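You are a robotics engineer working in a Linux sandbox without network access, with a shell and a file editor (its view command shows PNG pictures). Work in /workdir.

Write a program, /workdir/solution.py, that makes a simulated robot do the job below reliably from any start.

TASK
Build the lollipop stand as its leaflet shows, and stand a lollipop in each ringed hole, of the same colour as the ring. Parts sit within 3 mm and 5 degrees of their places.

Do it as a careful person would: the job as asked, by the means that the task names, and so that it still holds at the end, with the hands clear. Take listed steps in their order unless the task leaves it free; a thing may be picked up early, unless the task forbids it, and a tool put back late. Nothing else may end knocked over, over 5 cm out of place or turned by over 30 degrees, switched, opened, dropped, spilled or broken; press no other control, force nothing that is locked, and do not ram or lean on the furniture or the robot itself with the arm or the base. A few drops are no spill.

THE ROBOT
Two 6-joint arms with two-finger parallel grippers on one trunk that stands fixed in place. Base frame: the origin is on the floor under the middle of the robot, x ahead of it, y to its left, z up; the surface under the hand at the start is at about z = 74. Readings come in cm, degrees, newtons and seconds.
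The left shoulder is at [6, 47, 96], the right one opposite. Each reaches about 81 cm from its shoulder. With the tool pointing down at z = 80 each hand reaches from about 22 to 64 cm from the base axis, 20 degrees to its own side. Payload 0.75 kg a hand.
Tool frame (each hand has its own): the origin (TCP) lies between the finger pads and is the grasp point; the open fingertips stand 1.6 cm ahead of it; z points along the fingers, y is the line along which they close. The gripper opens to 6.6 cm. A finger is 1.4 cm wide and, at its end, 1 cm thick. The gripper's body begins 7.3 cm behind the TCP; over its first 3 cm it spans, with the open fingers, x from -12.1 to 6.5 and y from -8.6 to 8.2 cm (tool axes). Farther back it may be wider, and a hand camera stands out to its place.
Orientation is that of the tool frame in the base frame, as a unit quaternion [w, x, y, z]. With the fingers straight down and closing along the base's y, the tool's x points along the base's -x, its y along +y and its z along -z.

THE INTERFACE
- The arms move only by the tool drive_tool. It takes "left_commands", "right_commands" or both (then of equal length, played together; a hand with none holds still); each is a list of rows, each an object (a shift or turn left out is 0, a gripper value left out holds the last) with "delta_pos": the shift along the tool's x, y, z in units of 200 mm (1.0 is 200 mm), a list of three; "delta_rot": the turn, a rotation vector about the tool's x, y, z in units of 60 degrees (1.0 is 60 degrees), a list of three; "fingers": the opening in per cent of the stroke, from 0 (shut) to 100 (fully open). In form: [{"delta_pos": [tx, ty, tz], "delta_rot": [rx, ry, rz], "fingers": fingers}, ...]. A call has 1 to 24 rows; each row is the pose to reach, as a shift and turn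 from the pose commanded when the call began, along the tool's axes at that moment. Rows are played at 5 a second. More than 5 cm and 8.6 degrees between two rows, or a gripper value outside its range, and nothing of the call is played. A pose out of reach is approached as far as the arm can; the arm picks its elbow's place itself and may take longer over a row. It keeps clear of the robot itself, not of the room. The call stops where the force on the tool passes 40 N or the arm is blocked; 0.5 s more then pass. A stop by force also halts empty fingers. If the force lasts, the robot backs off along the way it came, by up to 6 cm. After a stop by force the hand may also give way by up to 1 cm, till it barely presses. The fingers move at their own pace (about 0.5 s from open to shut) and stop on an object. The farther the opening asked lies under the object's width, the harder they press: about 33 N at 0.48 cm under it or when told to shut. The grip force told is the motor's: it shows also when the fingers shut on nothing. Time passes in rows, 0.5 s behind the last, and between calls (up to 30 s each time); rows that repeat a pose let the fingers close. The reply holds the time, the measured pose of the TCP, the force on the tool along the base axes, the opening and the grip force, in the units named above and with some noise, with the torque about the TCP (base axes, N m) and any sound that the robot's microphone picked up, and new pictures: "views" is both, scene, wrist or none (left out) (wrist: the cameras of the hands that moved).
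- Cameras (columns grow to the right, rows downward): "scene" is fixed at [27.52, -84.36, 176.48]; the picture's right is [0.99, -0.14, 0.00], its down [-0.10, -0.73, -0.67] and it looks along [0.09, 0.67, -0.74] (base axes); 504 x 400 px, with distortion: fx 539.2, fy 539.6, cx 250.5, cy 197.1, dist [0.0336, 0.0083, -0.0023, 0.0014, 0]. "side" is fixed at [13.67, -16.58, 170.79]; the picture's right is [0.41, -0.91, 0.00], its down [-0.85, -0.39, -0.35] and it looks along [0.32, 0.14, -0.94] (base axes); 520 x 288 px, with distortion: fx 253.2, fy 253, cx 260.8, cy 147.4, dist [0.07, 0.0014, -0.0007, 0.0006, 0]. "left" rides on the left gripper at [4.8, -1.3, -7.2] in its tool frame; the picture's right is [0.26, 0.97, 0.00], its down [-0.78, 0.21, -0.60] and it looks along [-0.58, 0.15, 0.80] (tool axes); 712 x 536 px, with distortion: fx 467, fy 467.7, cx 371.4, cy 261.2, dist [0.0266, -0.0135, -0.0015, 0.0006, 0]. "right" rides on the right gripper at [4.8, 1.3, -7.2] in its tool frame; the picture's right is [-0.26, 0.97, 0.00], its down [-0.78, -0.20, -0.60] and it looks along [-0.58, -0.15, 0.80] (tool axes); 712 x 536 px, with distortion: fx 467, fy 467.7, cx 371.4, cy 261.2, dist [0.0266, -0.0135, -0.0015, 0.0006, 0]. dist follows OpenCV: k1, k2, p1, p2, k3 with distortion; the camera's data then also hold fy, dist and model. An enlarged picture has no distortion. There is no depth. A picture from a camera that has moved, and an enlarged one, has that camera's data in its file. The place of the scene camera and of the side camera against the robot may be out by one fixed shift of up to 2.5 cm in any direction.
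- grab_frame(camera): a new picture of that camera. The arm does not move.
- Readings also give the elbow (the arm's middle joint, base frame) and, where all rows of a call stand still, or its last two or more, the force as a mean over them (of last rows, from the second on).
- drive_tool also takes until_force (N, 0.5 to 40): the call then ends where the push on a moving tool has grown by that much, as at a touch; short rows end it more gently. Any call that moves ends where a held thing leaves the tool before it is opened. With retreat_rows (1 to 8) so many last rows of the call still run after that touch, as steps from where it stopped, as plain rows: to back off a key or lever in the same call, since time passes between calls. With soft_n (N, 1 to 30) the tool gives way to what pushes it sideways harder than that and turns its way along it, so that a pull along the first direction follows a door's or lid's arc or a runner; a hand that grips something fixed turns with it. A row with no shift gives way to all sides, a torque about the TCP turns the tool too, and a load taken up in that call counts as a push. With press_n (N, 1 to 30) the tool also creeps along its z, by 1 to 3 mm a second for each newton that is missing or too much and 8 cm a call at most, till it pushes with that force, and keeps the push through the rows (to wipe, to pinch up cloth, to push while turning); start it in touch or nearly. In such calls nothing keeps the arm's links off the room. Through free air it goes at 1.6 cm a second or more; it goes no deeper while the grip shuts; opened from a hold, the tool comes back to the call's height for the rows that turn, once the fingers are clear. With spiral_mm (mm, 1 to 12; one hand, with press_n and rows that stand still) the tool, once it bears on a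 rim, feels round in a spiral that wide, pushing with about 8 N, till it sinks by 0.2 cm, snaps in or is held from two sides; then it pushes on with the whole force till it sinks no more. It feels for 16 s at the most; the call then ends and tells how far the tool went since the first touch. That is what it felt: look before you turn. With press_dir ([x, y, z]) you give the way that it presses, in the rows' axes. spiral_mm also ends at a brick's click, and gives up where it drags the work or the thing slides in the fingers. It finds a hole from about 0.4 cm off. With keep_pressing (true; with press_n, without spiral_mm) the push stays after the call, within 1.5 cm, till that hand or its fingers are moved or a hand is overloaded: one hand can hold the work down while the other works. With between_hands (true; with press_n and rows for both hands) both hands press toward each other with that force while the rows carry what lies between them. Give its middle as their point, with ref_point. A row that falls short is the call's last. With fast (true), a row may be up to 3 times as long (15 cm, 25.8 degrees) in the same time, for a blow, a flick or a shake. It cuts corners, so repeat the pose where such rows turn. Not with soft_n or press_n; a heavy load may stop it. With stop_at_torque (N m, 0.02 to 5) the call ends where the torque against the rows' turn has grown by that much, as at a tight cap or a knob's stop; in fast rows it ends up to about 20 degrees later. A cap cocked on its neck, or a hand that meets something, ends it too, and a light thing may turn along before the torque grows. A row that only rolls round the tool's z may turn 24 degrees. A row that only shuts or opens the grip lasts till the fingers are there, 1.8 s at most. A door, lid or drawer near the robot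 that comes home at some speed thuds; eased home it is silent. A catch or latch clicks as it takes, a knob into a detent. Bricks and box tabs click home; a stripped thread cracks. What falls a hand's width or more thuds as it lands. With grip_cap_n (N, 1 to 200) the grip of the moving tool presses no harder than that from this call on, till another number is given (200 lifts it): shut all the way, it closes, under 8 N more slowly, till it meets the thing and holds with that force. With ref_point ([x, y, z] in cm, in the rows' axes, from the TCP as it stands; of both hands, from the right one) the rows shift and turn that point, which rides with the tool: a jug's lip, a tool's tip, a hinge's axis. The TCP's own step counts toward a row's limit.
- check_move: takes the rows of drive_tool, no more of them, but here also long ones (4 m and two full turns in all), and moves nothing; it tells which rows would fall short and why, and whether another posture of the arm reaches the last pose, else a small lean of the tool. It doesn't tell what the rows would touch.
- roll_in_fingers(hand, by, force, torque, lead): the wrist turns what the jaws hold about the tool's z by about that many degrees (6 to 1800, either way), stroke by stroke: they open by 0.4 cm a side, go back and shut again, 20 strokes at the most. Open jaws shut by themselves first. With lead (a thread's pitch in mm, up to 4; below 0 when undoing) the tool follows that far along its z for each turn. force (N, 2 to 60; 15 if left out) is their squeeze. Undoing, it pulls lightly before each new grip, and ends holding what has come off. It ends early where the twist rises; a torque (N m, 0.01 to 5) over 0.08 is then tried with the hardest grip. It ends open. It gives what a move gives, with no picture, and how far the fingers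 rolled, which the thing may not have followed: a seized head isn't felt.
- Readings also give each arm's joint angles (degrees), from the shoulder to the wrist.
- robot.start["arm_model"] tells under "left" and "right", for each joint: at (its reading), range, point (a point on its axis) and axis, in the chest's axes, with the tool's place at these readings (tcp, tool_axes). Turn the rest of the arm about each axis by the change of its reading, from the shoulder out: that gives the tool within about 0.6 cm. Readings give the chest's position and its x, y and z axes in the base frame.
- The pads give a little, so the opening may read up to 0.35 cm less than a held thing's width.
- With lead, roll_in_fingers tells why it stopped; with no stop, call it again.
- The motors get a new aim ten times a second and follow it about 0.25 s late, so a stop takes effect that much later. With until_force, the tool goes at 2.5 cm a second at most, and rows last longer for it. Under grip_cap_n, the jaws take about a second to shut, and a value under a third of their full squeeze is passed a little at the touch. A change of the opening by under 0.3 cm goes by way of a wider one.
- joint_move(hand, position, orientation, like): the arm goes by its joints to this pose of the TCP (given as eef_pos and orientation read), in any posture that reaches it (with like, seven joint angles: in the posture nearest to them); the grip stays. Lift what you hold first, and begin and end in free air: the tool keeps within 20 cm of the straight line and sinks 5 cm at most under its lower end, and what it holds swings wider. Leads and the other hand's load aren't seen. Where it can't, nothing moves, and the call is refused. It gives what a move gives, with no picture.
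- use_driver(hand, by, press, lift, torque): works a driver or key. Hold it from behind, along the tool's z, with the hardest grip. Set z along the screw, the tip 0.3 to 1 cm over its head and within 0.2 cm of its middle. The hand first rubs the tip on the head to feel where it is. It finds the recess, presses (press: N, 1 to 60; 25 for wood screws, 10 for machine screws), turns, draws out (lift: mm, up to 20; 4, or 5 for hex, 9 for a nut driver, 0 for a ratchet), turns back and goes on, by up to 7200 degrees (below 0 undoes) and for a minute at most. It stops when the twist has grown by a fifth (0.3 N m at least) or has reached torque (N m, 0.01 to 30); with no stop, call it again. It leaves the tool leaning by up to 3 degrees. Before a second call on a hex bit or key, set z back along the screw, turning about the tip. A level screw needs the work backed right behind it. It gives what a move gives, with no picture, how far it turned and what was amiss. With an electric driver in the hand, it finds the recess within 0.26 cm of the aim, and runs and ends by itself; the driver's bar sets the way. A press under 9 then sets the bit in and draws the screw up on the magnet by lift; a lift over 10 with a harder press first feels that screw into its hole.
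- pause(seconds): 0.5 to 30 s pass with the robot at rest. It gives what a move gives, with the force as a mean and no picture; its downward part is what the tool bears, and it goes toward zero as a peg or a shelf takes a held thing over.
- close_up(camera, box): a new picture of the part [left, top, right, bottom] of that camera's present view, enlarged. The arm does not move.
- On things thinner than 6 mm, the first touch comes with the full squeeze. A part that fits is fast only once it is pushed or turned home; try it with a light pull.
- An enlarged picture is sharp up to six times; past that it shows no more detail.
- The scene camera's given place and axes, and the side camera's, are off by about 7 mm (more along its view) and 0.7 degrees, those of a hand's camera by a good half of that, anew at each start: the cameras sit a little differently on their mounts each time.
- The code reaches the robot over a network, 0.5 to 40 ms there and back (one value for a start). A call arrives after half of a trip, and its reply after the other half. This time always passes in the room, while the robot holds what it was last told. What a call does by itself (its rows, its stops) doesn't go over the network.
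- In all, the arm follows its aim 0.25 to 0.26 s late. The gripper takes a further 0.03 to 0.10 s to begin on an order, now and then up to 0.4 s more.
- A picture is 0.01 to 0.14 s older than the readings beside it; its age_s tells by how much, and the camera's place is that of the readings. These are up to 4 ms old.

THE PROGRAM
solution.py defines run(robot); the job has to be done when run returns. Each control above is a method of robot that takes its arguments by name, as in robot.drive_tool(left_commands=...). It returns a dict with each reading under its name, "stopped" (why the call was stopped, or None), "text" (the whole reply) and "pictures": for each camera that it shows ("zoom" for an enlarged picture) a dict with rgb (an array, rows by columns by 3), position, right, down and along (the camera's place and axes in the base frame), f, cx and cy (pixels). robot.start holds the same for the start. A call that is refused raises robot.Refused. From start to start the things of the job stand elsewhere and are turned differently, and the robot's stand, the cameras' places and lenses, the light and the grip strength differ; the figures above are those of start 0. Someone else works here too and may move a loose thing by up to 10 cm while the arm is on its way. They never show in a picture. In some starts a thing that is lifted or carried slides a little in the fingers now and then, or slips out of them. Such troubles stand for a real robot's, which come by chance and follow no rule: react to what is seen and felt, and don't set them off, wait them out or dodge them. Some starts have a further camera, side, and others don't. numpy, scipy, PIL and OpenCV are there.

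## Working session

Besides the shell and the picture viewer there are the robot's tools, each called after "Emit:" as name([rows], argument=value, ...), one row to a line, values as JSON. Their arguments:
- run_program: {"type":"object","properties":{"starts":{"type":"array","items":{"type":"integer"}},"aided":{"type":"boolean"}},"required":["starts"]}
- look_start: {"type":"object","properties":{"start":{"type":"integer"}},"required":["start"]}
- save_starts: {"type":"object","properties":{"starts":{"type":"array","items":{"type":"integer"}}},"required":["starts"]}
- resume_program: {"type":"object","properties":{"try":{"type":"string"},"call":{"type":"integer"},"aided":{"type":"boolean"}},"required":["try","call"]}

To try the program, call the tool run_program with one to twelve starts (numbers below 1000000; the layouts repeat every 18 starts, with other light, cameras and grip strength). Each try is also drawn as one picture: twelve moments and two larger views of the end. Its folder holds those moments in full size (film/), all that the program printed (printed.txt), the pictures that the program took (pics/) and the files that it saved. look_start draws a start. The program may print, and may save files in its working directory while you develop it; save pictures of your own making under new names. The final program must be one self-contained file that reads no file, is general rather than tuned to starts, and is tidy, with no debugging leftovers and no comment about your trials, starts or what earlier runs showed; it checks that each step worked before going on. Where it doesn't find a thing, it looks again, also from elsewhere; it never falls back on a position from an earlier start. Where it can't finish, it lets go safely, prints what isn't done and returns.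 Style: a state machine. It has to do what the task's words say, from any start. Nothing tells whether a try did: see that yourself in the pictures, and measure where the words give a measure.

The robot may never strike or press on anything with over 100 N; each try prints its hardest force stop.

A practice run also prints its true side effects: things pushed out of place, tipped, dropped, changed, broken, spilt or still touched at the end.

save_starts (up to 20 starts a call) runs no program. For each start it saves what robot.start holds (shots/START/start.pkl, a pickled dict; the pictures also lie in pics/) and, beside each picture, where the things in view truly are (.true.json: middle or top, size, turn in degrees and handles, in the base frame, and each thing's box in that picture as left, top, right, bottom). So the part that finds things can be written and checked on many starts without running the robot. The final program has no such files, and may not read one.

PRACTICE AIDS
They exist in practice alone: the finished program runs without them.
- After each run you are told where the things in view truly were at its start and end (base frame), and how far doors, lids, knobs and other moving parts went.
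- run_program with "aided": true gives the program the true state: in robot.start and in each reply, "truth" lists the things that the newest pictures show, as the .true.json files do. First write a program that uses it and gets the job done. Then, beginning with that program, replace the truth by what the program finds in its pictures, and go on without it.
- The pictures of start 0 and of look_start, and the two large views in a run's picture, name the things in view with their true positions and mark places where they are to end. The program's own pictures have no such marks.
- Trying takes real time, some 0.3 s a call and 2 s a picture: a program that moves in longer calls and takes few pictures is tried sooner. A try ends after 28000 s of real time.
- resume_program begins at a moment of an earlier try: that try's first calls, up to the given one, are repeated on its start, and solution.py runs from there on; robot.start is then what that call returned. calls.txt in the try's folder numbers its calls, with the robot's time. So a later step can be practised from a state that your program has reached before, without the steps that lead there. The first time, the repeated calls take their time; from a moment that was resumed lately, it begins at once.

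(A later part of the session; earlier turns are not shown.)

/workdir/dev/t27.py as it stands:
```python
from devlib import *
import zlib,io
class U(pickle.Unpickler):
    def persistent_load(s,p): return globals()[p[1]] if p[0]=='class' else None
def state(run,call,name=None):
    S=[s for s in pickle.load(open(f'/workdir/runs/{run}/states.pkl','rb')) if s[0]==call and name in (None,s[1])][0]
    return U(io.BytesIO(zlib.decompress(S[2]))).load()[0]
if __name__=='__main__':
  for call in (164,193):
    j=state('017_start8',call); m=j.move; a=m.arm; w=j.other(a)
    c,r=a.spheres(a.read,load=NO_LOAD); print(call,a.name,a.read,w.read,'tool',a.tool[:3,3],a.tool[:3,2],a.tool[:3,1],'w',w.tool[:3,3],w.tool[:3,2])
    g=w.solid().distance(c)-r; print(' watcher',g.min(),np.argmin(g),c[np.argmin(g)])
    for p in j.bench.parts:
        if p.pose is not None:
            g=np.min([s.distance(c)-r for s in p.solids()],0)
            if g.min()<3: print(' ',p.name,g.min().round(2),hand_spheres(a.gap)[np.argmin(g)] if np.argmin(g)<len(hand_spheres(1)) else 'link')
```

```bash
cd /workdir/dev; cat t56.py | head -20; cat t58.py | head -30; sed -n '/^\[76 /,/^\[136 /p' ../runs/042_start161/log.txt | cut -c1-250;  grep -A1 'find_parts' ../runs/042_start156/log.txt | cut -c1-330
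```

```text
from t27 import *
r,c0,c1=sys.argv[1],int(sys.argv[2]),int(sys.argv[3])
L=pickle.load(open(f'/workdir/runs/{r}/log.pkl','rb')); j=state(r,c0); print('trail',[a.trail for a in j.arms])
for c,name,kw,rep in L:
    if c0<c<=c1 and 'cmd' in rep:
        n,cmd,read=rep['cmd']; a=j.arms[n=='left']
        print(c,n,len(kw[n+'_commands']),'read',read,'dq',cmd-read,'tool',a.chain.tool(read)[:3,3],'cmd',a.chain.tool(cmd)[:3,3],'F',rep[n+'_wrist_force'])
from t27 import *
def what(r,c0,c,name=None):
    L={x[0]:x for x in pickle.load(open(f'/workdir/runs/{r}/log.pkl','rb'))}; j=state(r,c0,name); n,cmd,read=L[c][3]['cmd']; a=j.arms[n=='left']
    cs,rs=a.spheres(read); print(r,c,'tool',a.chain.tool(read)[:3,3],a.chain.tool(read)[:3,2])
    for p in j.bench.parts:
        if p.pose is not None:
            g=np.min([s.distance(cs)-rs for s in p.solids()],0)
            if g.min()<1.5: print('  ',p.name,g.min().round(2),'sphere',np.argmin(g),apply(inv(a.chain.tool(read)),cs[np.argmin(g)]),'in part',apply(inv(p.pose),cs[np.argmin(g)]))
    for s in j.bench.clutter+[a.other.solid()]:
        g=s.distance(cs)-rs
        if g.min()<1.5: print('  ',type(s).__name__,g.min())
    return j,a,L
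[76 196s] choose 
[76 196s] approach ('orange lollipop', 'left', 7.2, array([58.14, 12.63]), 'nudge3.5')
     fit6 orange lollipop turn [-0.1  0.  -0. ] move [ 0.15 -0.15 -0.01] head 38/48
     fit7 orange lollipop turn [-0.1  0.  -0. ] move [ 0.23 -0.18  0.02] head 28/48
     fit8 orange lollipop turn [-0.  0. -0.] move [ 0.22 -0.18  0.08] head 29/48
Setback: the orange lollipop is not where it was.
[81 210s] recover 
[83 213s] survey 
[98 245s] find_parts 
    shelf [32.5 -9.4 75.8]; sign [ 54.7 -29.1  76.4]; post [ 45.6 -32.5  79.6]; post [ 45.7 -25.5  79.5]; pink [ 33.  -24.6  75.3]; blue [40.5 25.2 75.4]; purple [54.3 25.3 75.4]; orange [55.3 11.7 75.4]; green [ 32.8 -32.   75.3]; yellow [31.3 25.7 
[98 245s] choose 
[98 245s] approach ('orange lollipop', 'left', 6.9, array([57.88, 13.23]), 'nudge-3.5')
     fit9 orange lollipop turn [1. 0. 0.] move [-0.07  0.1   0.08] head 32/38 stick 39/40 tip 0/6
     fit10 orange lollipop turn [ 0.2  0.1 -0. ] move [0.03 0.04 0.08] head 30/40 stick 33/36
[101 267s] nudge 
     miss [-0.13  0.09  0.04] F [-3.8, 3.2, 1.7]
     swept [ 0.26 -3.63 -0.23] F [-4.2, 2.6, 2.5]
[104 273s] choose 
[104 273s] approach ('orange lollipop', 'left', 9.1, array([57.24, 20.64]), 'h0')
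     fit11 orange lollipop turn [0. 0. 0.] move [0. 0. 0.] head 0/48
     fit12 orange lollipop turn [ 0.  0. -0.] move [ 0. -0.  0.] head 0/48
     fit13 orange lollipop turn [-0.  0. -0.] move [ 0. -0.  0.] head 0/48
Setback: the orange lollipop is not where it was.
[108 284s] recover 
[110 286s] survey 
[125 318s] find_parts 
    shelf [32.6 -9.2 75.8]; sign [ 54.7 -29.1  76.2]; post [ 45.6 -32.5  79.6]; post [ 45.7 -25.5  79.4]; pink [ 33.1 -24.6  75.4]; blue [40.5 25.2 75.4]; purple [54.3 25.3 75.4]; orange [56.5 10.1 75.4]; green [ 32.8 -32.   75.3]; yellow [31.3 25.8 
[125 318s] choose 
[125 318s] approach ('orange lollipop', 'left', 11.1, array([59.76, 28.17]), 'h2')
     fit14 orange lollipop turn [ 0.2  0.  -0.2] move [ 0.02 -0.16 -0.05] head 31/42 stick 40/40 tip 5/6
     fit15 orange lollipop turn [-0.2  0.3  0. ] move [ 0.03  0.   -0.01] head 34/46 stick 36/38 tip 4/6
[127 334s] grasp 
     miss [ 0.1  -0.02  0.1 ] F [-7.6, 4.7, 4.2]
     gap 2.58
[131 340s] carry 
[132 344s] lay_down 
[133 347s] release 
[136 352s] choose 
[37 88s] find_parts 
    shelf [32.1  0.3 75.9]; sign [ 47.6 -24.3  76.2]; post [ 38.  -22.5  79.6]; post [ 41.8 -16.6  79.5]; pink [31.9 30.9 75.3]; blue [54.9 31.7 75.4]; purple [29.9 24.  75.3]; orange [29.3 17.9 75.3]; green [56.4  1.4 75.4]; yellow [71.9 31.5 75.4]; red [45.4 32.6 75.4]; brown [43.5 20.1 81.8]
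--
[197 465s] find_parts 
    blue [55.2 31.5 75.4]; purple [29.9 24.  75.4]; orange [29.4 17.9 75.4]; green [50.  35.8 75.4]; yellow [62.2 40.2 75.4]; red [45.4 32.5 75.4]; brown [43.9 19.9 81.9]
```

```bash
cd /workdir; ls; wc -l src/*; cat dev/build.sh; cat dev/stop2.py; grep -n "dev_note\|dev_print\|DEV\[" src/*
```

```text
__pycache__
dev
pics
runs
shots
solution.py
src
start0
v
   132 src/a_geometry.py
    48 src/b_chain.py
    71 src/c_solids.py
   271 src/d_vision.py
   333 src/e_parts.py
   288 src/f_arm.py
   261 src/g_finding.py
   379 src/h_plan.py
   548 src/k_job.py
  2331 total
#!/bin/sh
# usage: build.sh [final | extra files]
cd /workdir
if [ "$1" = final ]; then cat src/*.py > solution.py; else cat src/*.py dev/hook.py "$@" > solution.py; fi
python3 -m py_compile solution.py

def _stop(job, name):
    DEV['rec'] = DEV.get('rec', 0) + (name == 'recover')
    return DEV['rec'] >= 9
DEV['stop'] = _stop
src/g_finding.py:225:            dev_print('      ?', lollipop.colour, head, direction, '%.2f %.2f' % (fit.share(), evidence), len(views))
src/h_plan.py:164:        dev_print('     home?', seat.name, offsets.ravel(), tilt)
src/k_job.py:169:            dev_print(arm.name, misfits, arm.errors, self.base.pose[:3, 3], heading(self.base.pose[:3, 0]))
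src/k_job.py:234:        dev_print('     miss', arm.tool[:3, 3] - tool[:3, 3], 'F', DEV['last'][arm.name + '_wrist_force'])
src/k_job.py:242:        dev_print('     swept', inv(tool)[:3] @ arm.tool[:, 3], 'F', DEV['last'][arm.name + '_wrist_force'])
src/k_job.py:255:            dev_print('     miss', (inv(tool @ shift(y=share * move.sweep)) @ arm.tool)[:3, 3], move.sweep)
src/k_job.py:267:        dev_print('     gap', arm.gap)
src/k_job.py:338:            dev_note(self, 'hover')
src/k_job.py:360:            dev_print('     tip at', from_hole(arm.tool), 'beside', beside, 'pitch %.1f' % pitch(-move.held[:3, 2]), move.held[:3, 3])
src/k_job.py:425:        dev_note(self, 'entry')
src/k_job.py:427:        dev_note(self, 'half')
src/k_job.py:431:            dev_note(self, f'push {down}')
src/k_job.py:520:        dev_print('     lean', self.leans)
```

```bash
cd /workdir; dev/build.sh dev/stop2.py; wc -l solution.py; cat dev/brief.sh; cat dev/hook.py
```

```text
2450 solution.py
#!/bin/sh
# brief.sh RUN... : one line for each move
for r in "$@"; do echo "== $r"; awk '/^\[/ && /approach/ {gsub(/ lollipop|array|np.float64/,""); printf "\n%s", $0; next} /Setback|EXC|lean|swept/ {printf " | %s", $0; next} /^\[/ && /line_up|survey|regain|inspect/ {printf " %s", $3}' runs/$r/log.txt | tr -s ' ' | cut -c1-230; echo; done


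# ================================================================ development hook
import pickle, time, traceback, os, sys
np.set_printoptions(precision=2, suppress=True, linewidth=220)
import builtins
_LOG = open('log.txt', 'w'); _TAIL = []
def print(*a):
    builtins.print(*a, file=_LOG, flush=True); s = ' '.join(map(str, a)); _TAIL.append(s[:170])
    if s.startswith(('Setback', 'EXC', 'Not in', 'The stand', 'real')): builtins.print('[%d %.0fs]' % (DEV['calls'] + DEV['base_calls'], DEV['last']['clock']), s)
DEV = dict(calls=0, pics={}, views=[], log=[], t0=time.time(), last=None)
class Tap:
    def __init__(self, robot):
        self._robot = robot; self.Refused = robot.Refused; self.start = robot.start
        self._note(self.start)
    def _note(self, r):
        if 'clock' in r: DEV['last'] = r
        if r.get('truth'): DEV['truth'] = r['truth']
        for c, p in (r.get('pictures') or {}).items():
            p['id'] = (c, DEV['pics'].get(c, 0)); DEV['pics'][c] = p['id'][1] + 1
    def __getattr__(self, name):
        f = getattr(self._robot, name)
        def call(**kw):
            r = f(**kw); DEV['calls'] += 1; self._note(r)
            DEV['log'].append((DEV['calls'], name, kw, {k: v for k, v in r.items() if k not in ('pictures', 'text')}))
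            for k in r:
                if 'reach' in k or k == 'heard' or 'short' in k: print('  !!', DEV['calls'] + DEV['base_calls'], k, r[k])
            return r
        return call
_view_init = View.__init__
def _init(self, picture, at, gains=None, mount=None, gap=None):
    _view_init(self, picture, at, gains, mount, gap)
    self.id, self.gains, self.call = picture.get('id'), gains, DEV['calls']
    DEV['views'].append(self)
    for v in DEV['views'][:-4]:
        if not getattr(v, 'kept', 0) and sys.getrefcount(v) < 5: v.rgb = v.clear = v.tint = None
View.__init__ = _init
def _dump():
    pickle.dump([dict(id=v.id, at=v.at, gains=v.gains, mount=v.mount, gap=v.gap, arm=v.arm, joints=v.joints, call=v.call) for v in DEV['views']], open('views.pkl', 'wb'))
    pickle.dump(DEV['log'], open('log.pkl', 'wb'))
_run = run
def run(robot):
    try:
        (dev_run if 'dev_run' in globals() else _run)(Tap(robot))
    except Exception:
        print('EXCEPTION', ''.join(traceback.format_exc().splitlines(True)[-5:]))
    finally:
        _dump(); builtins.print('filled', sum(s.part is not None for s in DEV['job'].bench.seats)); print('real %.0f s, cpu %.0f s' % (time.time() - DEV['t0'], time.process_time()))

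import io, base64, zlib
class _P(pickle.Pickler):
    def persistent_id(self, o):
        if isinstance(o, Tap): return ('robot',)
        if isinstance(o, View): return ('none',)
        if isinstance(o, dict) and o and all(isinstance(v, tuple) and len(v) == 2 and getattr(v[1], 'ndim', 0) == 3 for v in o.values()): return ('none',)
        if o is NOT_FOUND: return ('class', 'NOT_FOUND')
        if isinstance(o, type) and globals().get(o.__name__) is o: return ('class', o.__name__)
        if o is NO_MOVE: return ('class', 'NO_MOVE')
        if isinstance(o, dict) and 'rgb' in o: return ('none',)
class _U(pickle.Unpickler):
    def persistent_load(self, p):
        return self.robot if p[0] == 'robot' else globals()[p[1]] if p[0] == 'class' else None
def _thaw(data, robot):
    u = _U(io.BytesIO(zlib.decompress(data))); u.robot = robot
    return u.load()
def _freeze(job, name):
    f = io.BytesIO(); _P(f).dump((job, name)); return zlib.compress(f.getvalue())
DEV['states'] = []; DEV['fits'] = []; DEV['base_calls'] = 0
def _wrap_state(name):
    f = getattr(Job, name)
    def state(self):
        DEV['job'] = self
        m = self.move; k = DEV['calls'] + DEV['base_calls']
        DEV['states'].append((k, name, _freeze(self, name)))
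        print('[%d %.0fs] %s' % (k, DEV['last']['clock'], name), (m.part.name, m.arm.name, round(float(m.cost), 1), 'seat' if m.seat else m.goal[:2, 3], m.action + str(round(m.sweep, 1)) if m.action != 'grasp' else 'h%d' % m.part.holds.index(m.hold)) if name == 'approach' else '')
        if DEV.get('halt') or DEV.get('stop') and DEV['stop'](self, name): DEV['halt'] = 1; return None
        out = f(self)
        if name == 'find_parts': print('   ', '; '.join('%s %s' % (p.name.split()[0], 'MISSING' if p.pose is None else p.pose[:3, 3].round(1)) for p in self.bench.parts if self.bench.is_loose(p)))
        return out
    state.__name__ = name
    setattr(Job, name, state)
for _n in 'find_base calibrate_arms survey find_parts choose approach nudge straighten set_upright grasp carry lay_down line_up insert release check recover regain inspect finish'.split():
    if hasattr(Job, _n): _wrap_state(_n)
def _logged(f):
    def g(outline, views, guess, *a, **k):
        DEV['depth'] = DEV.get('depth', 0) + 1
        try: F = f(outline, views, guess, *a, **k)
        finally: DEV['depth'] -= 1
        if not DEV['depth'] and DEV['states'] and DEV['states'][-1][1] not in ('find_base', 'calibrate_arms', 'find_parts', 'survey'):
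            o = getattr(outline, '__self__', None)
            if o is None: o = dict(zip(outline.__code__.co_freevars, (c.cell_contents for c in outline.__closure__))).get('part')
            DEV['fits'].append(dict(call=DEV['calls'] + DEV['base_calls'], state=DEV['states'][-1][1], kind=type(o).__name__, name=getattr(o, 'name', '?'), views=[(v.id, v.at) for v in views], guess=guess, pose=F.pose, counts=F.counts))
            d = to_twist(inv(guess) @ F.pose)
            if DEV.get('loud', 1): print('     fit%d' % (len(DEV['fits']) - 1), getattr(o, 'name', '?'), 'turn', d[:3].round(1), 'move', F.pose[:3, 3] - guess[:3, 3], ' '.join('%s %d/%d' % (n, c[2], c[1]) for n, c in sorted(F.counts.items()) if c[1]))
        return F
    return g
fit_outline = _logged(fit_outline)
for _c in (Part, Lollipop):
    _c.refit = (lambda f: lambda self, *a: _logged(lambda o, *b: f(self, *b))(self.outline, *a))(_c.refit)
Bench.sight = (lambda f: lambda self, seat, part, at, views: _logged(lambda o, *b: f(self, seat, part, at, views))(part.outline, views, at))(Bench.sight)
dev_print = print
def dev_note(job, what):
    m = job.move; a = m.arm; r = DEV['last']; d = to_twist(inv(m.goal) @ a.tool @ job.aim)
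    print('    ', what, 'off', job.offsets().ravel(), 'turn', (m.goal[:3, :3] @ d[:3]).round(1), 'F', r[a.name + '_wrist_force'], 'dq', a.command - a.read, 'gap', a.gap)
_play = Arm.play
def _play_logged(self, path, *a, **k):
    try: return _play(self, path, *a, **k)
    finally: DEV['log'][-1][3]['cmd'] = (self.name, self.command, self.read)
Arm.play = _play_logged
_dump0 = _dump
def _dump():
    _dump0(); pickle.dump(DEV['states'], open('states.pkl', 'wb')); pickle.dump(DEV['fits'], open('fits.pkl', 'wb'))
def dev_print(*a):
    if a[0].strip() != '?': print(*a)
```

Emit:
run_program(starts=[162,163,164,165,166,167,168,169])

```text
start 162: the program ran to its end; ended at 867 s after 348 calls; force stops 0; side effects: none; picture: runs/044_start162/film.png
truly, at the start (base frame, cm): stand post middle [49.1, -21.3, 79.5], turned -83.0 degrees; stand post middle [49.9, -28.3, 79.5], turned -83.0 degrees; stand shelf middle [37.3, -27.2, 74.9], turned -76.0 degrees; lollipop sign middle [58.7, -23.7, 80.7], turned -83.0 degrees; purple lollipop middle [50.0, 28.0, 74.9], turned -96.0 degrees; blue lollipop middle [36.4, 24.6, 74.9], turned -91.0 degrees; pink lollipop middle [66.7, 29.2, 74.9], turned -139.0 degrees; red lollipop middle [37.8, 27.6, 74.9], turned 121.0 degrees; yellow lollipop middle [66.1, 21.8, 74.9], turned -108.0 degrees; green lollipop middle [54.9, 34.6, 74.9], turned -76.0 degrees; orange lollipop middle [31.9, 11.4, 74.9], turned 176.0 degrees; brown lollipop middle [43.4, 14.7, 78.8], turned -129.0 degrees; lollipop holder middle [46.8, 18.0, 75.0], turned -90.0 degrees; folded orange t-shirt middle [47.0, 44.5, 77.1], turned -89.0 degrees; folded orange t-shirt middle [47.3, 44.9, 75.0], turned -91.0 degrees; stand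 base middle [46.8, -3.5, 75.3], turned -90.0 degrees
truly, at the end (base frame, cm): stand post middle [50.3, -12.1, 80.1], turned -3.0 degrees; stand post middle [50.3, 5.1, 80.1], turned -4.0 degrees; stand shelf middle [50.2, -3.5, 84.5], turned -90.0 degrees; lollipop sign middle [51.5, -3.4, 90.1], turned -90.0 degrees; purple lollipop middle [49.3, 1.6, 88.4], turned 88.0 degrees; blue lollipop middle [49.1, -3.4, 88.4], turned 78.0 degrees; pink lollipop middle [49.7, -8.7, 88.4], turned 67.0 degrees; red lollipop middle [43.2, 3.9, 79.2], turned 57.0 degrees; yellow lollipop middle [43.0, -1.0, 79.2], turned 59.0 degrees; green lollipop middle [43.2, -6.2, 79.2], turned -47.0 degrees; orange lollipop middle [43.0, -11.2, 79.2], turned 162.0 degrees; purple toffee middle [37.0, -48.0, 75.2], turned 172.0 degrees; green toffee middle [38.5, -58.1, 75.2], turned -106.0 degrees; folded orange t-shirt middle [47.0, 44.6, 77.1], turned -89.0 degrees; green toffee middle [44.5, -48.7, 75.2], turned -96.0 degrees; green toffee middle [38.5, -42.5, 75.2], turned -89.0 degrees
[102 268s] Setback: the shelf is jammed in its holder.
[348 867s] The stand is built and filled.
filled 11
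[348 867s] real 1021 s, cpu 75 s

start 163: the program ran to its end; ended at 749 s after 308 calls; force stops 0; side effects: none; picture: runs/044_start163/film.png
truly, at the start (base frame, cm): stand post middle [36.7, -20.5, 79.5], turned -76.0 degrees; stand post middle [38.4, -27.3, 79.5], turned -76.0 degrees; stand shelf middle [35.2, -0.7, 74.9], turned -89.0 degrees; lollipop sign middle [46.5, -21.7, 80.7], turned -76.0 degrees; purple lollipop middle [57.9, -11.2, 74.9], turned -27.0 degrees; blue lollipop middle [38.0, 32.1, 74.9], turned -123.0 degrees; pink lollipop middle [49.8, 33.7, 74.9], turned -108.0 degrees; red lollipop middle [64.0, 30.8, 74.9], turned -22.0 degrees; yellow lollipop middle [55.3, 13.6, 74.9], turned 75.0 degrees; green lollipop middle [32.4, 14.5, 74.9], turned -135.0 degrees; orange lollipop middle [32.8, 22.9, 76.0], turned -88.0 degrees; brown lollipop middle [43.4, 19.7, 78.8], turned -129.0 degrees; parts holder middle [41.9, -22.8, 75.0], turned -76.0 degrees; lollipop holder middle [46.8, 23.0, 75.0], turned -90.0 degrees; stand base middle [46.8, 1.5, 75.3], turned -90.0 degrees; green toffee middle [38.5, -37.5, 75.2], turned -89.0 degrees
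truly, at the end (base frame, cm): stand post middle [50.3, 10.1, 80.1], turned 15.0 degrees; stand post middle [50.3, -7.1, 80.1], turned -145.0 degrees; stand shelf middle [50.2, 1.5, 84.5], turned -90.0 degrees; lollipop sign middle [51.6, 1.4, 90.1], turned -90.0 degrees; purple lollipop middle [49.7, 6.2, 88.4], turned 106.0 degrees; blue lollipop middle [49.1, 1.5, 88.4], turned 88.0 degrees; pink lollipop middle [49.8, -3.4, 88.4], turned 82.0 degrees; red lollipop middle [43.0, 9.1, 79.2], turned -38.0 degrees; yellow lollipop middle [43.1, 4.2, 79.2], turned 89.0 degrees; green lollipop middle [43.2, -1.1, 79.2], turned 71.0 degrees; orange lollipop middle [43.1, -6.1, 79.2], turned -120.0 degrees; green toffee middle [37.1, -48.1, 75.2], turned 77.0 degrees; green toffee middle [38.5, -53.1, 75.2], turned -106.0 degrees; folded orange t-shirt middle [47.0, 49.5, 77.1], turned -89.0 degrees; purple toffee middle [36.5, -57.7, 75.2], turned 168.0 degrees; purple toffee middle [37.0, -43.0, 75.2], turned 172.0 degrees
[308 749s] The stand is built and filled.
filled 11
[308 749s] real 899 s, cpu 51 s

start 164: the program ran to its end; ended at 779 s after 325 calls; force stops 0; side effects: none; picture: runs/044_start164/film.png
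truly, at the start (base frame, cm): stand post middle [48.7, -29.5, 79.5], turned -94.0 degrees; stand post middle [48.1, -36.5, 79.5], turned -94.0 degrees; stand shelf middle [34.3, -15.3, 74.9], turned 89.0 degrees; lollipop sign middle [57.6, -33.7, 80.7], turned -94.0 degrees; purple lollipop middle [28.7, 18.9, 74.7], turned 70.0 degrees; blue lollipop middle [46.6, 23.1, 74.9], turned -115.0 degrees; pink lollipop middle [60.7, 13.5, 74.9], turned 175.0 degrees; red lollipop middle [65.6, 23.6, 74.9], turned 12.0 degrees; yellow lollipop middle [33.5, 24.6, 74.9], turned 87.0 degrees; green lollipop middle [59.5, -2.8, 74.9], turned -148.0 degrees; orange lollipop middle [30.8, 5.9, 74.9], turned 178.0 degrees; brown lollipop middle [43.4, 9.7, 78.8], turned -129.0 degrees; lollipop holder middle [46.8, 13.0, 75.0], turned -90.0 degrees; stand base middle [46.8, -8.5, 75.3], turned -90.0 degrees; folded orange t-shirt middle [47.0, 39.5, 77.1], turned -89.0 degrees; folded orange t-shirt middle [47.3, 40.0, 75.0], turned -91.0 degrees
truly, at the end (base frame, cm): stand post middle [50.3, -17.1, 80.1], turned 157.0 degrees; stand post middle [50.3, 0.1, 80.1], turned -12.0 degrees; stand shelf middle [50.3, -8.5, 84.5], turned -90.0 degrees; lollipop sign middle [51.6, -8.6, 90.1], turned -90.0 degrees; purple lollipop middle [49.2, -3.5, 88.4], turned 78.0 degrees; blue lollipop middle [49.2, -8.5, 88.4], turned 71.0 degrees; pink lollipop middle [49.5, -13.1, 88.4], turned 128.0 degrees; red lollipop middle [43.0, -0.8, 79.2], turned 88.0 degrees; yellow lollipop middle [43.3, -6.2, 79.2], turned 65.0 degrees; green lollipop middle [43.3, -10.9, 79.2], turned 59.0 degrees; orange lollipop middle [43.1, -16.1, 79.2], turned 47.0 degrees; purple toffee middle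 [37.0, -53.0, 75.2], turned 172.0 degrees; green toffee middle [38.5, -47.5, 75.2], turned -89.0 degrees; green toffee middle [37.1, -58.1, 75.2], turned 77.0 degrees; folded orange t-shirt middle [47.0, 39.5, 77.1], turned -89.0 degrees; green toffee middle [44.5, -53.7, 75.2], turned -96.0 degrees
[109 273s] Setback: the shelf is not where it was.
[325 779s] The stand is built and filled.
filled 11
[325 779s] real 946 s, cpu 64 s

start 165: the program ran to its end; ended at 791 s after 329 calls; force stops 0; side effects: none; picture: runs/044_start165/film.png
truly, at the start (base frame, cm): stand post middle [44.5, -22.8, 79.5], turned -105.0 degrees; stand post middle [42.7, -29.5, 79.5], turned -105.0 degrees; stand shelf middle [29.3, -3.5, 74.9], turned -90.0 degrees; lollipop sign middle [52.5, -28.5, 80.7], turned -105.0 degrees; purple lollipop middle [51.9, 8.7, 74.9], turned -78.0 degrees; blue lollipop middle [28.5, 11.7, 74.9], turned 60.0 degrees; pink lollipop middle [47.4, 25.9, 74.9], turned 111.0 degrees; red lollipop middle [38.4, 21.3, 78.8], turned -176.0 degrees; yellow lollipop middle [37.9, 26.6, 74.9], turned -96.0 degrees; green lollipop middle [54.3, 0.6, 74.9], turned -53.0 degrees; orange lollipop middle [30.3, -22.4, 74.9], turned 117.0 degrees; brown lollipop middle [38.4, 14.7, 78.8], turned -129.0 degrees; parts holder middle [47.9, -27.3, 75.0], turned -105.0 degrees; stand base middle [41.8, -3.5, 75.3], turned -90.0 degrees; lollipop holder middle [41.8, 18.0, 75.0], turned -90.0 degrees; green toffee middle [33.5, -42.5, 75.2], turned -89.0 degrees
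truly, at the end (base frame, cm): stand post middle [45.3, 5.1, 80.1], turned 23.0 degrees; stand post middle [45.3, -12.1, 80.1], turned 25.0 degrees; stand shelf middle [45.3, -3.5, 84.5], turned -90.0 degrees; lollipop sign middle [46.9, -3.5, 90.1], turned -90.0 degrees; purple lollipop middle [44.2, 1.7, 88.4], turned -162.0 degrees; blue lollipop middle [44.4, -3.6, 88.4], turned 85.0 degrees; pink lollipop middle [44.7, -8.4, 88.4], turned 80.0 degrees; red lollipop middle [38.0, 4.1, 79.2], turned -76.0 degrees; yellow lollipop middle [38.1, -1.1, 79.2], turned 50.0 degrees; green lollipop middle [38.2, -6.1, 79.2], turned 65.0 degrees; orange lollipop middle [38.3, -11.0, 79.2], turned 51.0 degrees; folded orange t-shirt middle [42.0, 44.5, 77.1], turned -89.0 degrees; green toffee middle [39.5, -48.7, 75.2], turned -96.0 degrees; purple toffee middle [39.9, -53.9, 75.2], turned 134.0 degrees; purple toffee middle [32.0, -48.0, 75.2], turned 172.0 degrees; green toffee middle [32.1, -53.1, 75.2], turned 77.0 degrees
[329 791s] The stand is built and filled.
filled 11
[329 791s] real 890 s, cpu 52 s

start 166: the program ran to its end; ended at 780 s after 318 calls; force stops 0; side effects: none; picture: runs/044_start166/film.png
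truly, at the start (base frame, cm): stand post middle [36.5, -21.8, 79.5], turned -114.0 degrees; stand post middle [33.6, -28.2, 79.5], turned -114.0 degrees; stand shelf middle [28.8, -5.0, 74.9], turned -99.0 degrees; lollipop sign middle [43.5, -28.8, 80.7], turned -114.0 degrees; purple lollipop middle [56.8, 26.5, 74.9], turned 39.0 degrees; blue lollipop middle [34.9, 27.2, 74.9], turned -75.0 degrees; pink lollipop middle [44.2, 10.7, 76.0], turned 150.0 degrees; red lollipop middle [48.9, 27.3, 74.9], turned -122.0 degrees; yellow lollipop middle [32.0, 21.4, 78.8], turned -99.0 degrees; green lollipop middle [53.4, -12.6, 74.9], turned 30.0 degrees; orange lollipop middle [54.5, 8.9, 74.9], turned -40.0 degrees; brown lollipop middle [38.4, 14.7, 78.8], turned -129.0 degrees; lollipop holder middle [41.8, 18.0, 75.0], turned -90.0 degrees; folded orange t-shirt middle [42.0, 44.5, 77.1], turned -89.0 degrees; folded orange t-shirt middle [42.3, 44.9, 75.0], turned -91.0 degrees; stand base middle [41.8, -3.5, 75.3], turned -90.0 degrees
truly, at the end (base frame, cm): stand post middle [45.3, 5.1, 80.1], turned -62.0 degrees; stand post middle [45.3, -12.1, 80.1], turned 96.0 degrees; stand shelf middle [45.3, -3.5, 84.5], turned -90.0 degrees; lollipop sign middle [46.7, -3.4, 90.1], turned -90.0 degrees; purple lollipop middle [44.2, 1.4, 88.4], turned 89.0 degrees; blue lollipop middle [44.6, -3.2, 88.4], turned 90.0 degrees; pink lollipop middle [44.7, -8.8, 88.4], turned 106.0 degrees; red lollipop middle [38.3, 3.8, 79.2], turned 54.0 degrees; yellow lollipop middle [38.2, -1.1, 79.2], turned -70.0 degrees; green lollipop middle [38.3, -5.9, 79.2], turned 58.0 degrees; orange lollipop middle [38.3, -10.9, 79.2], turned 44.0 degrees; folded orange t-shirt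 middle [42.0, 44.5, 77.1], turned -89.0 degrees; green toffee middle [39.5, -48.7, 75.2], turned -96.0 degrees; purple toffee middle [39.9, -53.9, 75.2], turned 134.0 degrees; green toffee middle [32.1, -53.1, 75.2], turned 77.0 degrees; purple toffee middle [32.0, -48.0, 75.2], turned 172.0 degrees
[318 780s] The stand is built and filled.
filled 11
[318 780s] real 917 s, cpu 53 s

start 167: the program ran to its end; ended at 1102 s after 460 calls; force stops 0; side effects: none; picture: runs/044_start167/film.png
truly, at the start (base frame, cm): stand post middle [38.3, -19.1, 79.5], turned -95.0 degrees; stand post middle [37.6, -26.1, 79.5], turned -95.0 degrees; stand shelf middle [35.0, 1.1, 74.9], turned -99.0 degrees; lollipop sign middle [47.1, -23.5, 80.7], turned -95.0 degrees; purple lollipop middle [50.8, 16.2, 74.9], turned 81.0 degrees; blue lollipop middle [30.7, 31.0, 74.9], turned -133.0 degrees; pink lollipop middle [53.9, 30.9, 74.9], turned -106.0 degrees; red lollipop middle [63.8, 30.6, 74.9], turned 79.0 degrees; yellow lollipop middle [59.7, 8.2, 74.9], turned -172.0 degrees; green lollipop middle [57.4, -0.8, 74.9], turned -146.0 degrees; orange lollipop middle [42.8, 32.1, 74.9], turned -126.0 degrees; brown lollipop middle [43.4, 19.7, 78.8], turned -129.0 degrees; stand base middle [46.8, 1.5, 75.3], turned -90.0 degrees; lollipop holder middle [46.8, 23.0, 75.0], turned -90.0 degrees; parts holder middle [42.4, -23.1, 75.0], turned -95.0 degrees; folded orange t-shirt middle [47.0, 49.5, 77.1], turned -89.0 degrees
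truly, at the end (base frame, cm): stand post middle [50.3, 10.1, 80.1], turned 29.0 degrees; stand post middle [50.3, -7.1, 80.1], turned 5.0 degrees; stand shelf middle [50.3, 1.5, 84.5], turned -90.0 degrees; lollipop sign middle [51.6, 1.6, 90.1], turned -90.0 degrees; purple lollipop middle [49.3, 6.5, 88.4], turned 93.0 degrees; blue lollipop middle [49.6, 1.9, 88.4], turned 108.0 degrees; pink lollipop middle [49.5, -3.1, 88.4], turned 78.0 degrees; red lollipop middle [43.4, 9.0, 79.2], turned 59.0 degrees; yellow lollipop middle [43.3, 3.9, 79.2], turned 82.0 degrees; green lollipop middle [43.2, -1.0, 79.2], turned 62.0 degrees; orange lollipop middle [43.1, -6.1, 79.2], turned 58.0 degrees; green toffee middle [38.5, -53.1, 75.2], turned -106.0 degrees; folded orange t-shirt middle [47.0, 49.5, 77.1], turned -89.0 degrees; green toffee middle [37.1, -48.1, 75.2], turned 77.0 degrees; purple toffee middle [36.5, -57.7, 75.2], turned 168.0 degrees; purple toffee middle [44.9, -48.9, 75.2], turned 134.0 degrees
[131 317s] Setback: the shelf is jammed in its holder.
[157 388s] Setback: the shelf is jammed in its holder.
[183 454s] Setback: the shelf is jammed in its holder.
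[209 519s] Setback: the shelf is jammed in its holder.
[235 582s] Setback: the shelf is jammed in its holder.
[460 1102s] The stand is built and filled.
filled 11
[460 1102s] real 1283 s, cpu 105 s

start 168: the program ran to its end; ended at 1059 s after 436 calls; force stops 0; side effects: none; picture: runs/044_start168/film.png
truly, at the start (base frame, cm): stand post middle [37.5, -21.8, 79.5], turned -68.0 degrees; stand post middle [40.1, -28.3, 79.5], turned -68.0 degrees; stand shelf middle [36.1, 2.7, 74.9], turned -94.0 degrees; lollipop sign middle [47.4, -21.6, 80.7], turned -68.0 degrees; purple lollipop middle [55.0, 32.7, 74.9], turned 165.0 degrees; blue lollipop middle [36.2, 34.6, 74.9], turned -96.0 degrees; pink lollipop middle [60.1, 14.7, 75.3], turned -57.0 degrees; red lollipop middle [57.9, 0.8, 74.9], turned 97.0 degrees; yellow lollipop middle [46.3, 33.2, 74.9], turned 58.0 degrees; green lollipop middle [65.7, 31.7, 74.9], turned -125.0 degrees; orange lollipop middle [30.6, 28.1, 74.9], turned -32.0 degrees; brown lollipop middle [43.4, 19.7, 78.8], turned -129.0 degrees; lollipop holder middle [46.8, 23.0, 75.0], turned -90.0 degrees; stand base middle [46.8, 1.5, 75.3], turned -90.0 degrees; folded orange t-shirt middle [47.0, 49.5, 77.1], turned -89.0 degrees; folded orange t-shirt middle [47.3, 49.9, 75.0], turned -91.0 degrees
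truly, at the end (base frame, cm): stand post middle [50.3, -7.1, 80.1], turned -49.0 degrees; stand post middle [50.3, 10.1, 80.1], turned 12.0 degrees; stand shelf middle [50.3, 1.5, 84.5], turned -90.0 degrees; lollipop sign middle [51.9, 1.6, 90.1], turned -90.0 degrees; purple lollipop middle [49.1, 6.5, 88.4], turned 124.0 degrees; blue lollipop middle [49.4, 1.9, 88.4], turned 94.0 degrees; pink lollipop middle [49.5, -3.1, 88.4], turned 80.0 degrees; red lollipop middle [42.9, 9.2, 79.2], turned 69.0 degrees; yellow lollipop middle [43.4, 4.0, 79.2], turned 61.0 degrees; green lollipop middle [42.9, -0.9, 79.2], turned 71.0 degrees; orange lollipop middle [43.2, -6.0, 79.2], turned 58.0 degrees; folded orange t-shirt middle [47.0, 49.5, 77.1], turned -89.0 degrees; green toffee middle [37.1, -48.1, 75.2], turned 77.0 degrees; green toffee middle [38.5, -53.1, 75.2], turned -106.0 degrees; purple toffee middle [36.5, -57.7, 75.2], turned 168.0 degrees; purple toffee middle [44.9, -48.9, 75.2], turned 134.0 degrees
[56 143s] Setback: the red lollipop is not where it was.
[149 368s] Setback: the shelf is jammed in its holder.
[172 428s] Setback: the shelf is not where it was.
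[200 496s] Setback: the shelf is jammed in its holder.
[436 1060s] The stand is built and filled.
filled 11
[436 1060s] real 1239 s, cpu 97 s

start 169: the program ran to its end; ended at 874 s after 363 calls; force stops 0; side effects: none; picture: runs/044_start169/film.png
truly, at the start (base frame, cm): stand post middle [48.4, -19.7, 79.5], turned -95.0 degrees; stand post middle [47.8, -26.7, 79.5], turned -95.0 degrees; stand shelf middle [33.9, -14.3, 74.9], turned 107.0 degrees; lollipop sign middle [57.3, -24.0, 80.7], turned -95.0 degrees; purple lollipop middle [67.4, 34.2, 74.9], turned 94.0 degrees; blue lollipop middle [32.8, 33.9, 74.9], turned -38.0 degrees; pink lollipop middle [33.8, 9.8, 74.9], turned -63.0 degrees; red lollipop middle [32.6, 22.4, 74.9], turned -152.0 degrees; yellow lollipop middle [43.3, 34.2, 74.9], turned 94.0 degrees; green lollipop middle [59.5, -8.5, 74.9], turned -142.0 degrees; orange lollipop middle [60.8, 32.5, 74.9], turned -70.0 degrees; brown lollipop middle [43.4, 19.7, 78.8], turned -129.0 degrees; folded orange t-shirt middle [47.0, 49.5, 77.1], turned -89.0 degrees; lollipop holder middle [46.8, 23.0, 75.0], turned -90.0 degrees; folded orange t-shirt middle [47.3, 49.9, 75.0], turned -91.0 degrees; stand base middle [46.8, 1.5, 75.3], turned -90.0 degrees
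truly, at the end (base frame, cm): stand post middle [50.3, -7.1, 80.1], turned -117.0 degrees; stand post middle [50.3, 10.1, 80.1], turned -69.0 degrees; stand shelf middle [50.3, 1.5, 84.5], turned -90.0 degrees; lollipop sign middle [51.5, 1.6, 90.1], turned -90.0 degrees; purple lollipop middle [49.2, 6.8, 88.4], turned -163.0 degrees; blue lollipop middle [49.5, 1.2, 88.4], turned 84.0 degrees; pink lollipop middle [49.4, -3.8, 88.4], turned 78.0 degrees; red lollipop middle [43.3, 9.1, 79.2], turned 56.0 degrees; yellow lollipop middle [43.3, 3.9, 79.2], turned 83.0 degrees; green lollipop middle [43.2, -1.0, 79.2], turned 107.0 degrees; orange lollipop middle [43.3, -5.9, 79.2], turned 86.0 degrees; folded orange t-shirt middle [47.0, 49.5, 77.1], turned -89.0 degrees; green toffee middle [37.1, -48.1, 75.2], turned 77.0 degrees; green toffee middle [38.5, -53.1, 75.2], turned -106.0 degrees; purple toffee middle [36.5, -57.7, 75.2], turned 168.0 degrees; purple toffee middle [37.0, -43.0, 75.2], turned 172.0 degrees
[107 273s] Setback: the shelf is jammed in its holder.
[134 339s] Setback: the shelf is jammed in its holder.
[363 874s] The stand is built and filled.
filled 11
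[363 874s] real 1072 s, cpu 70 s
```

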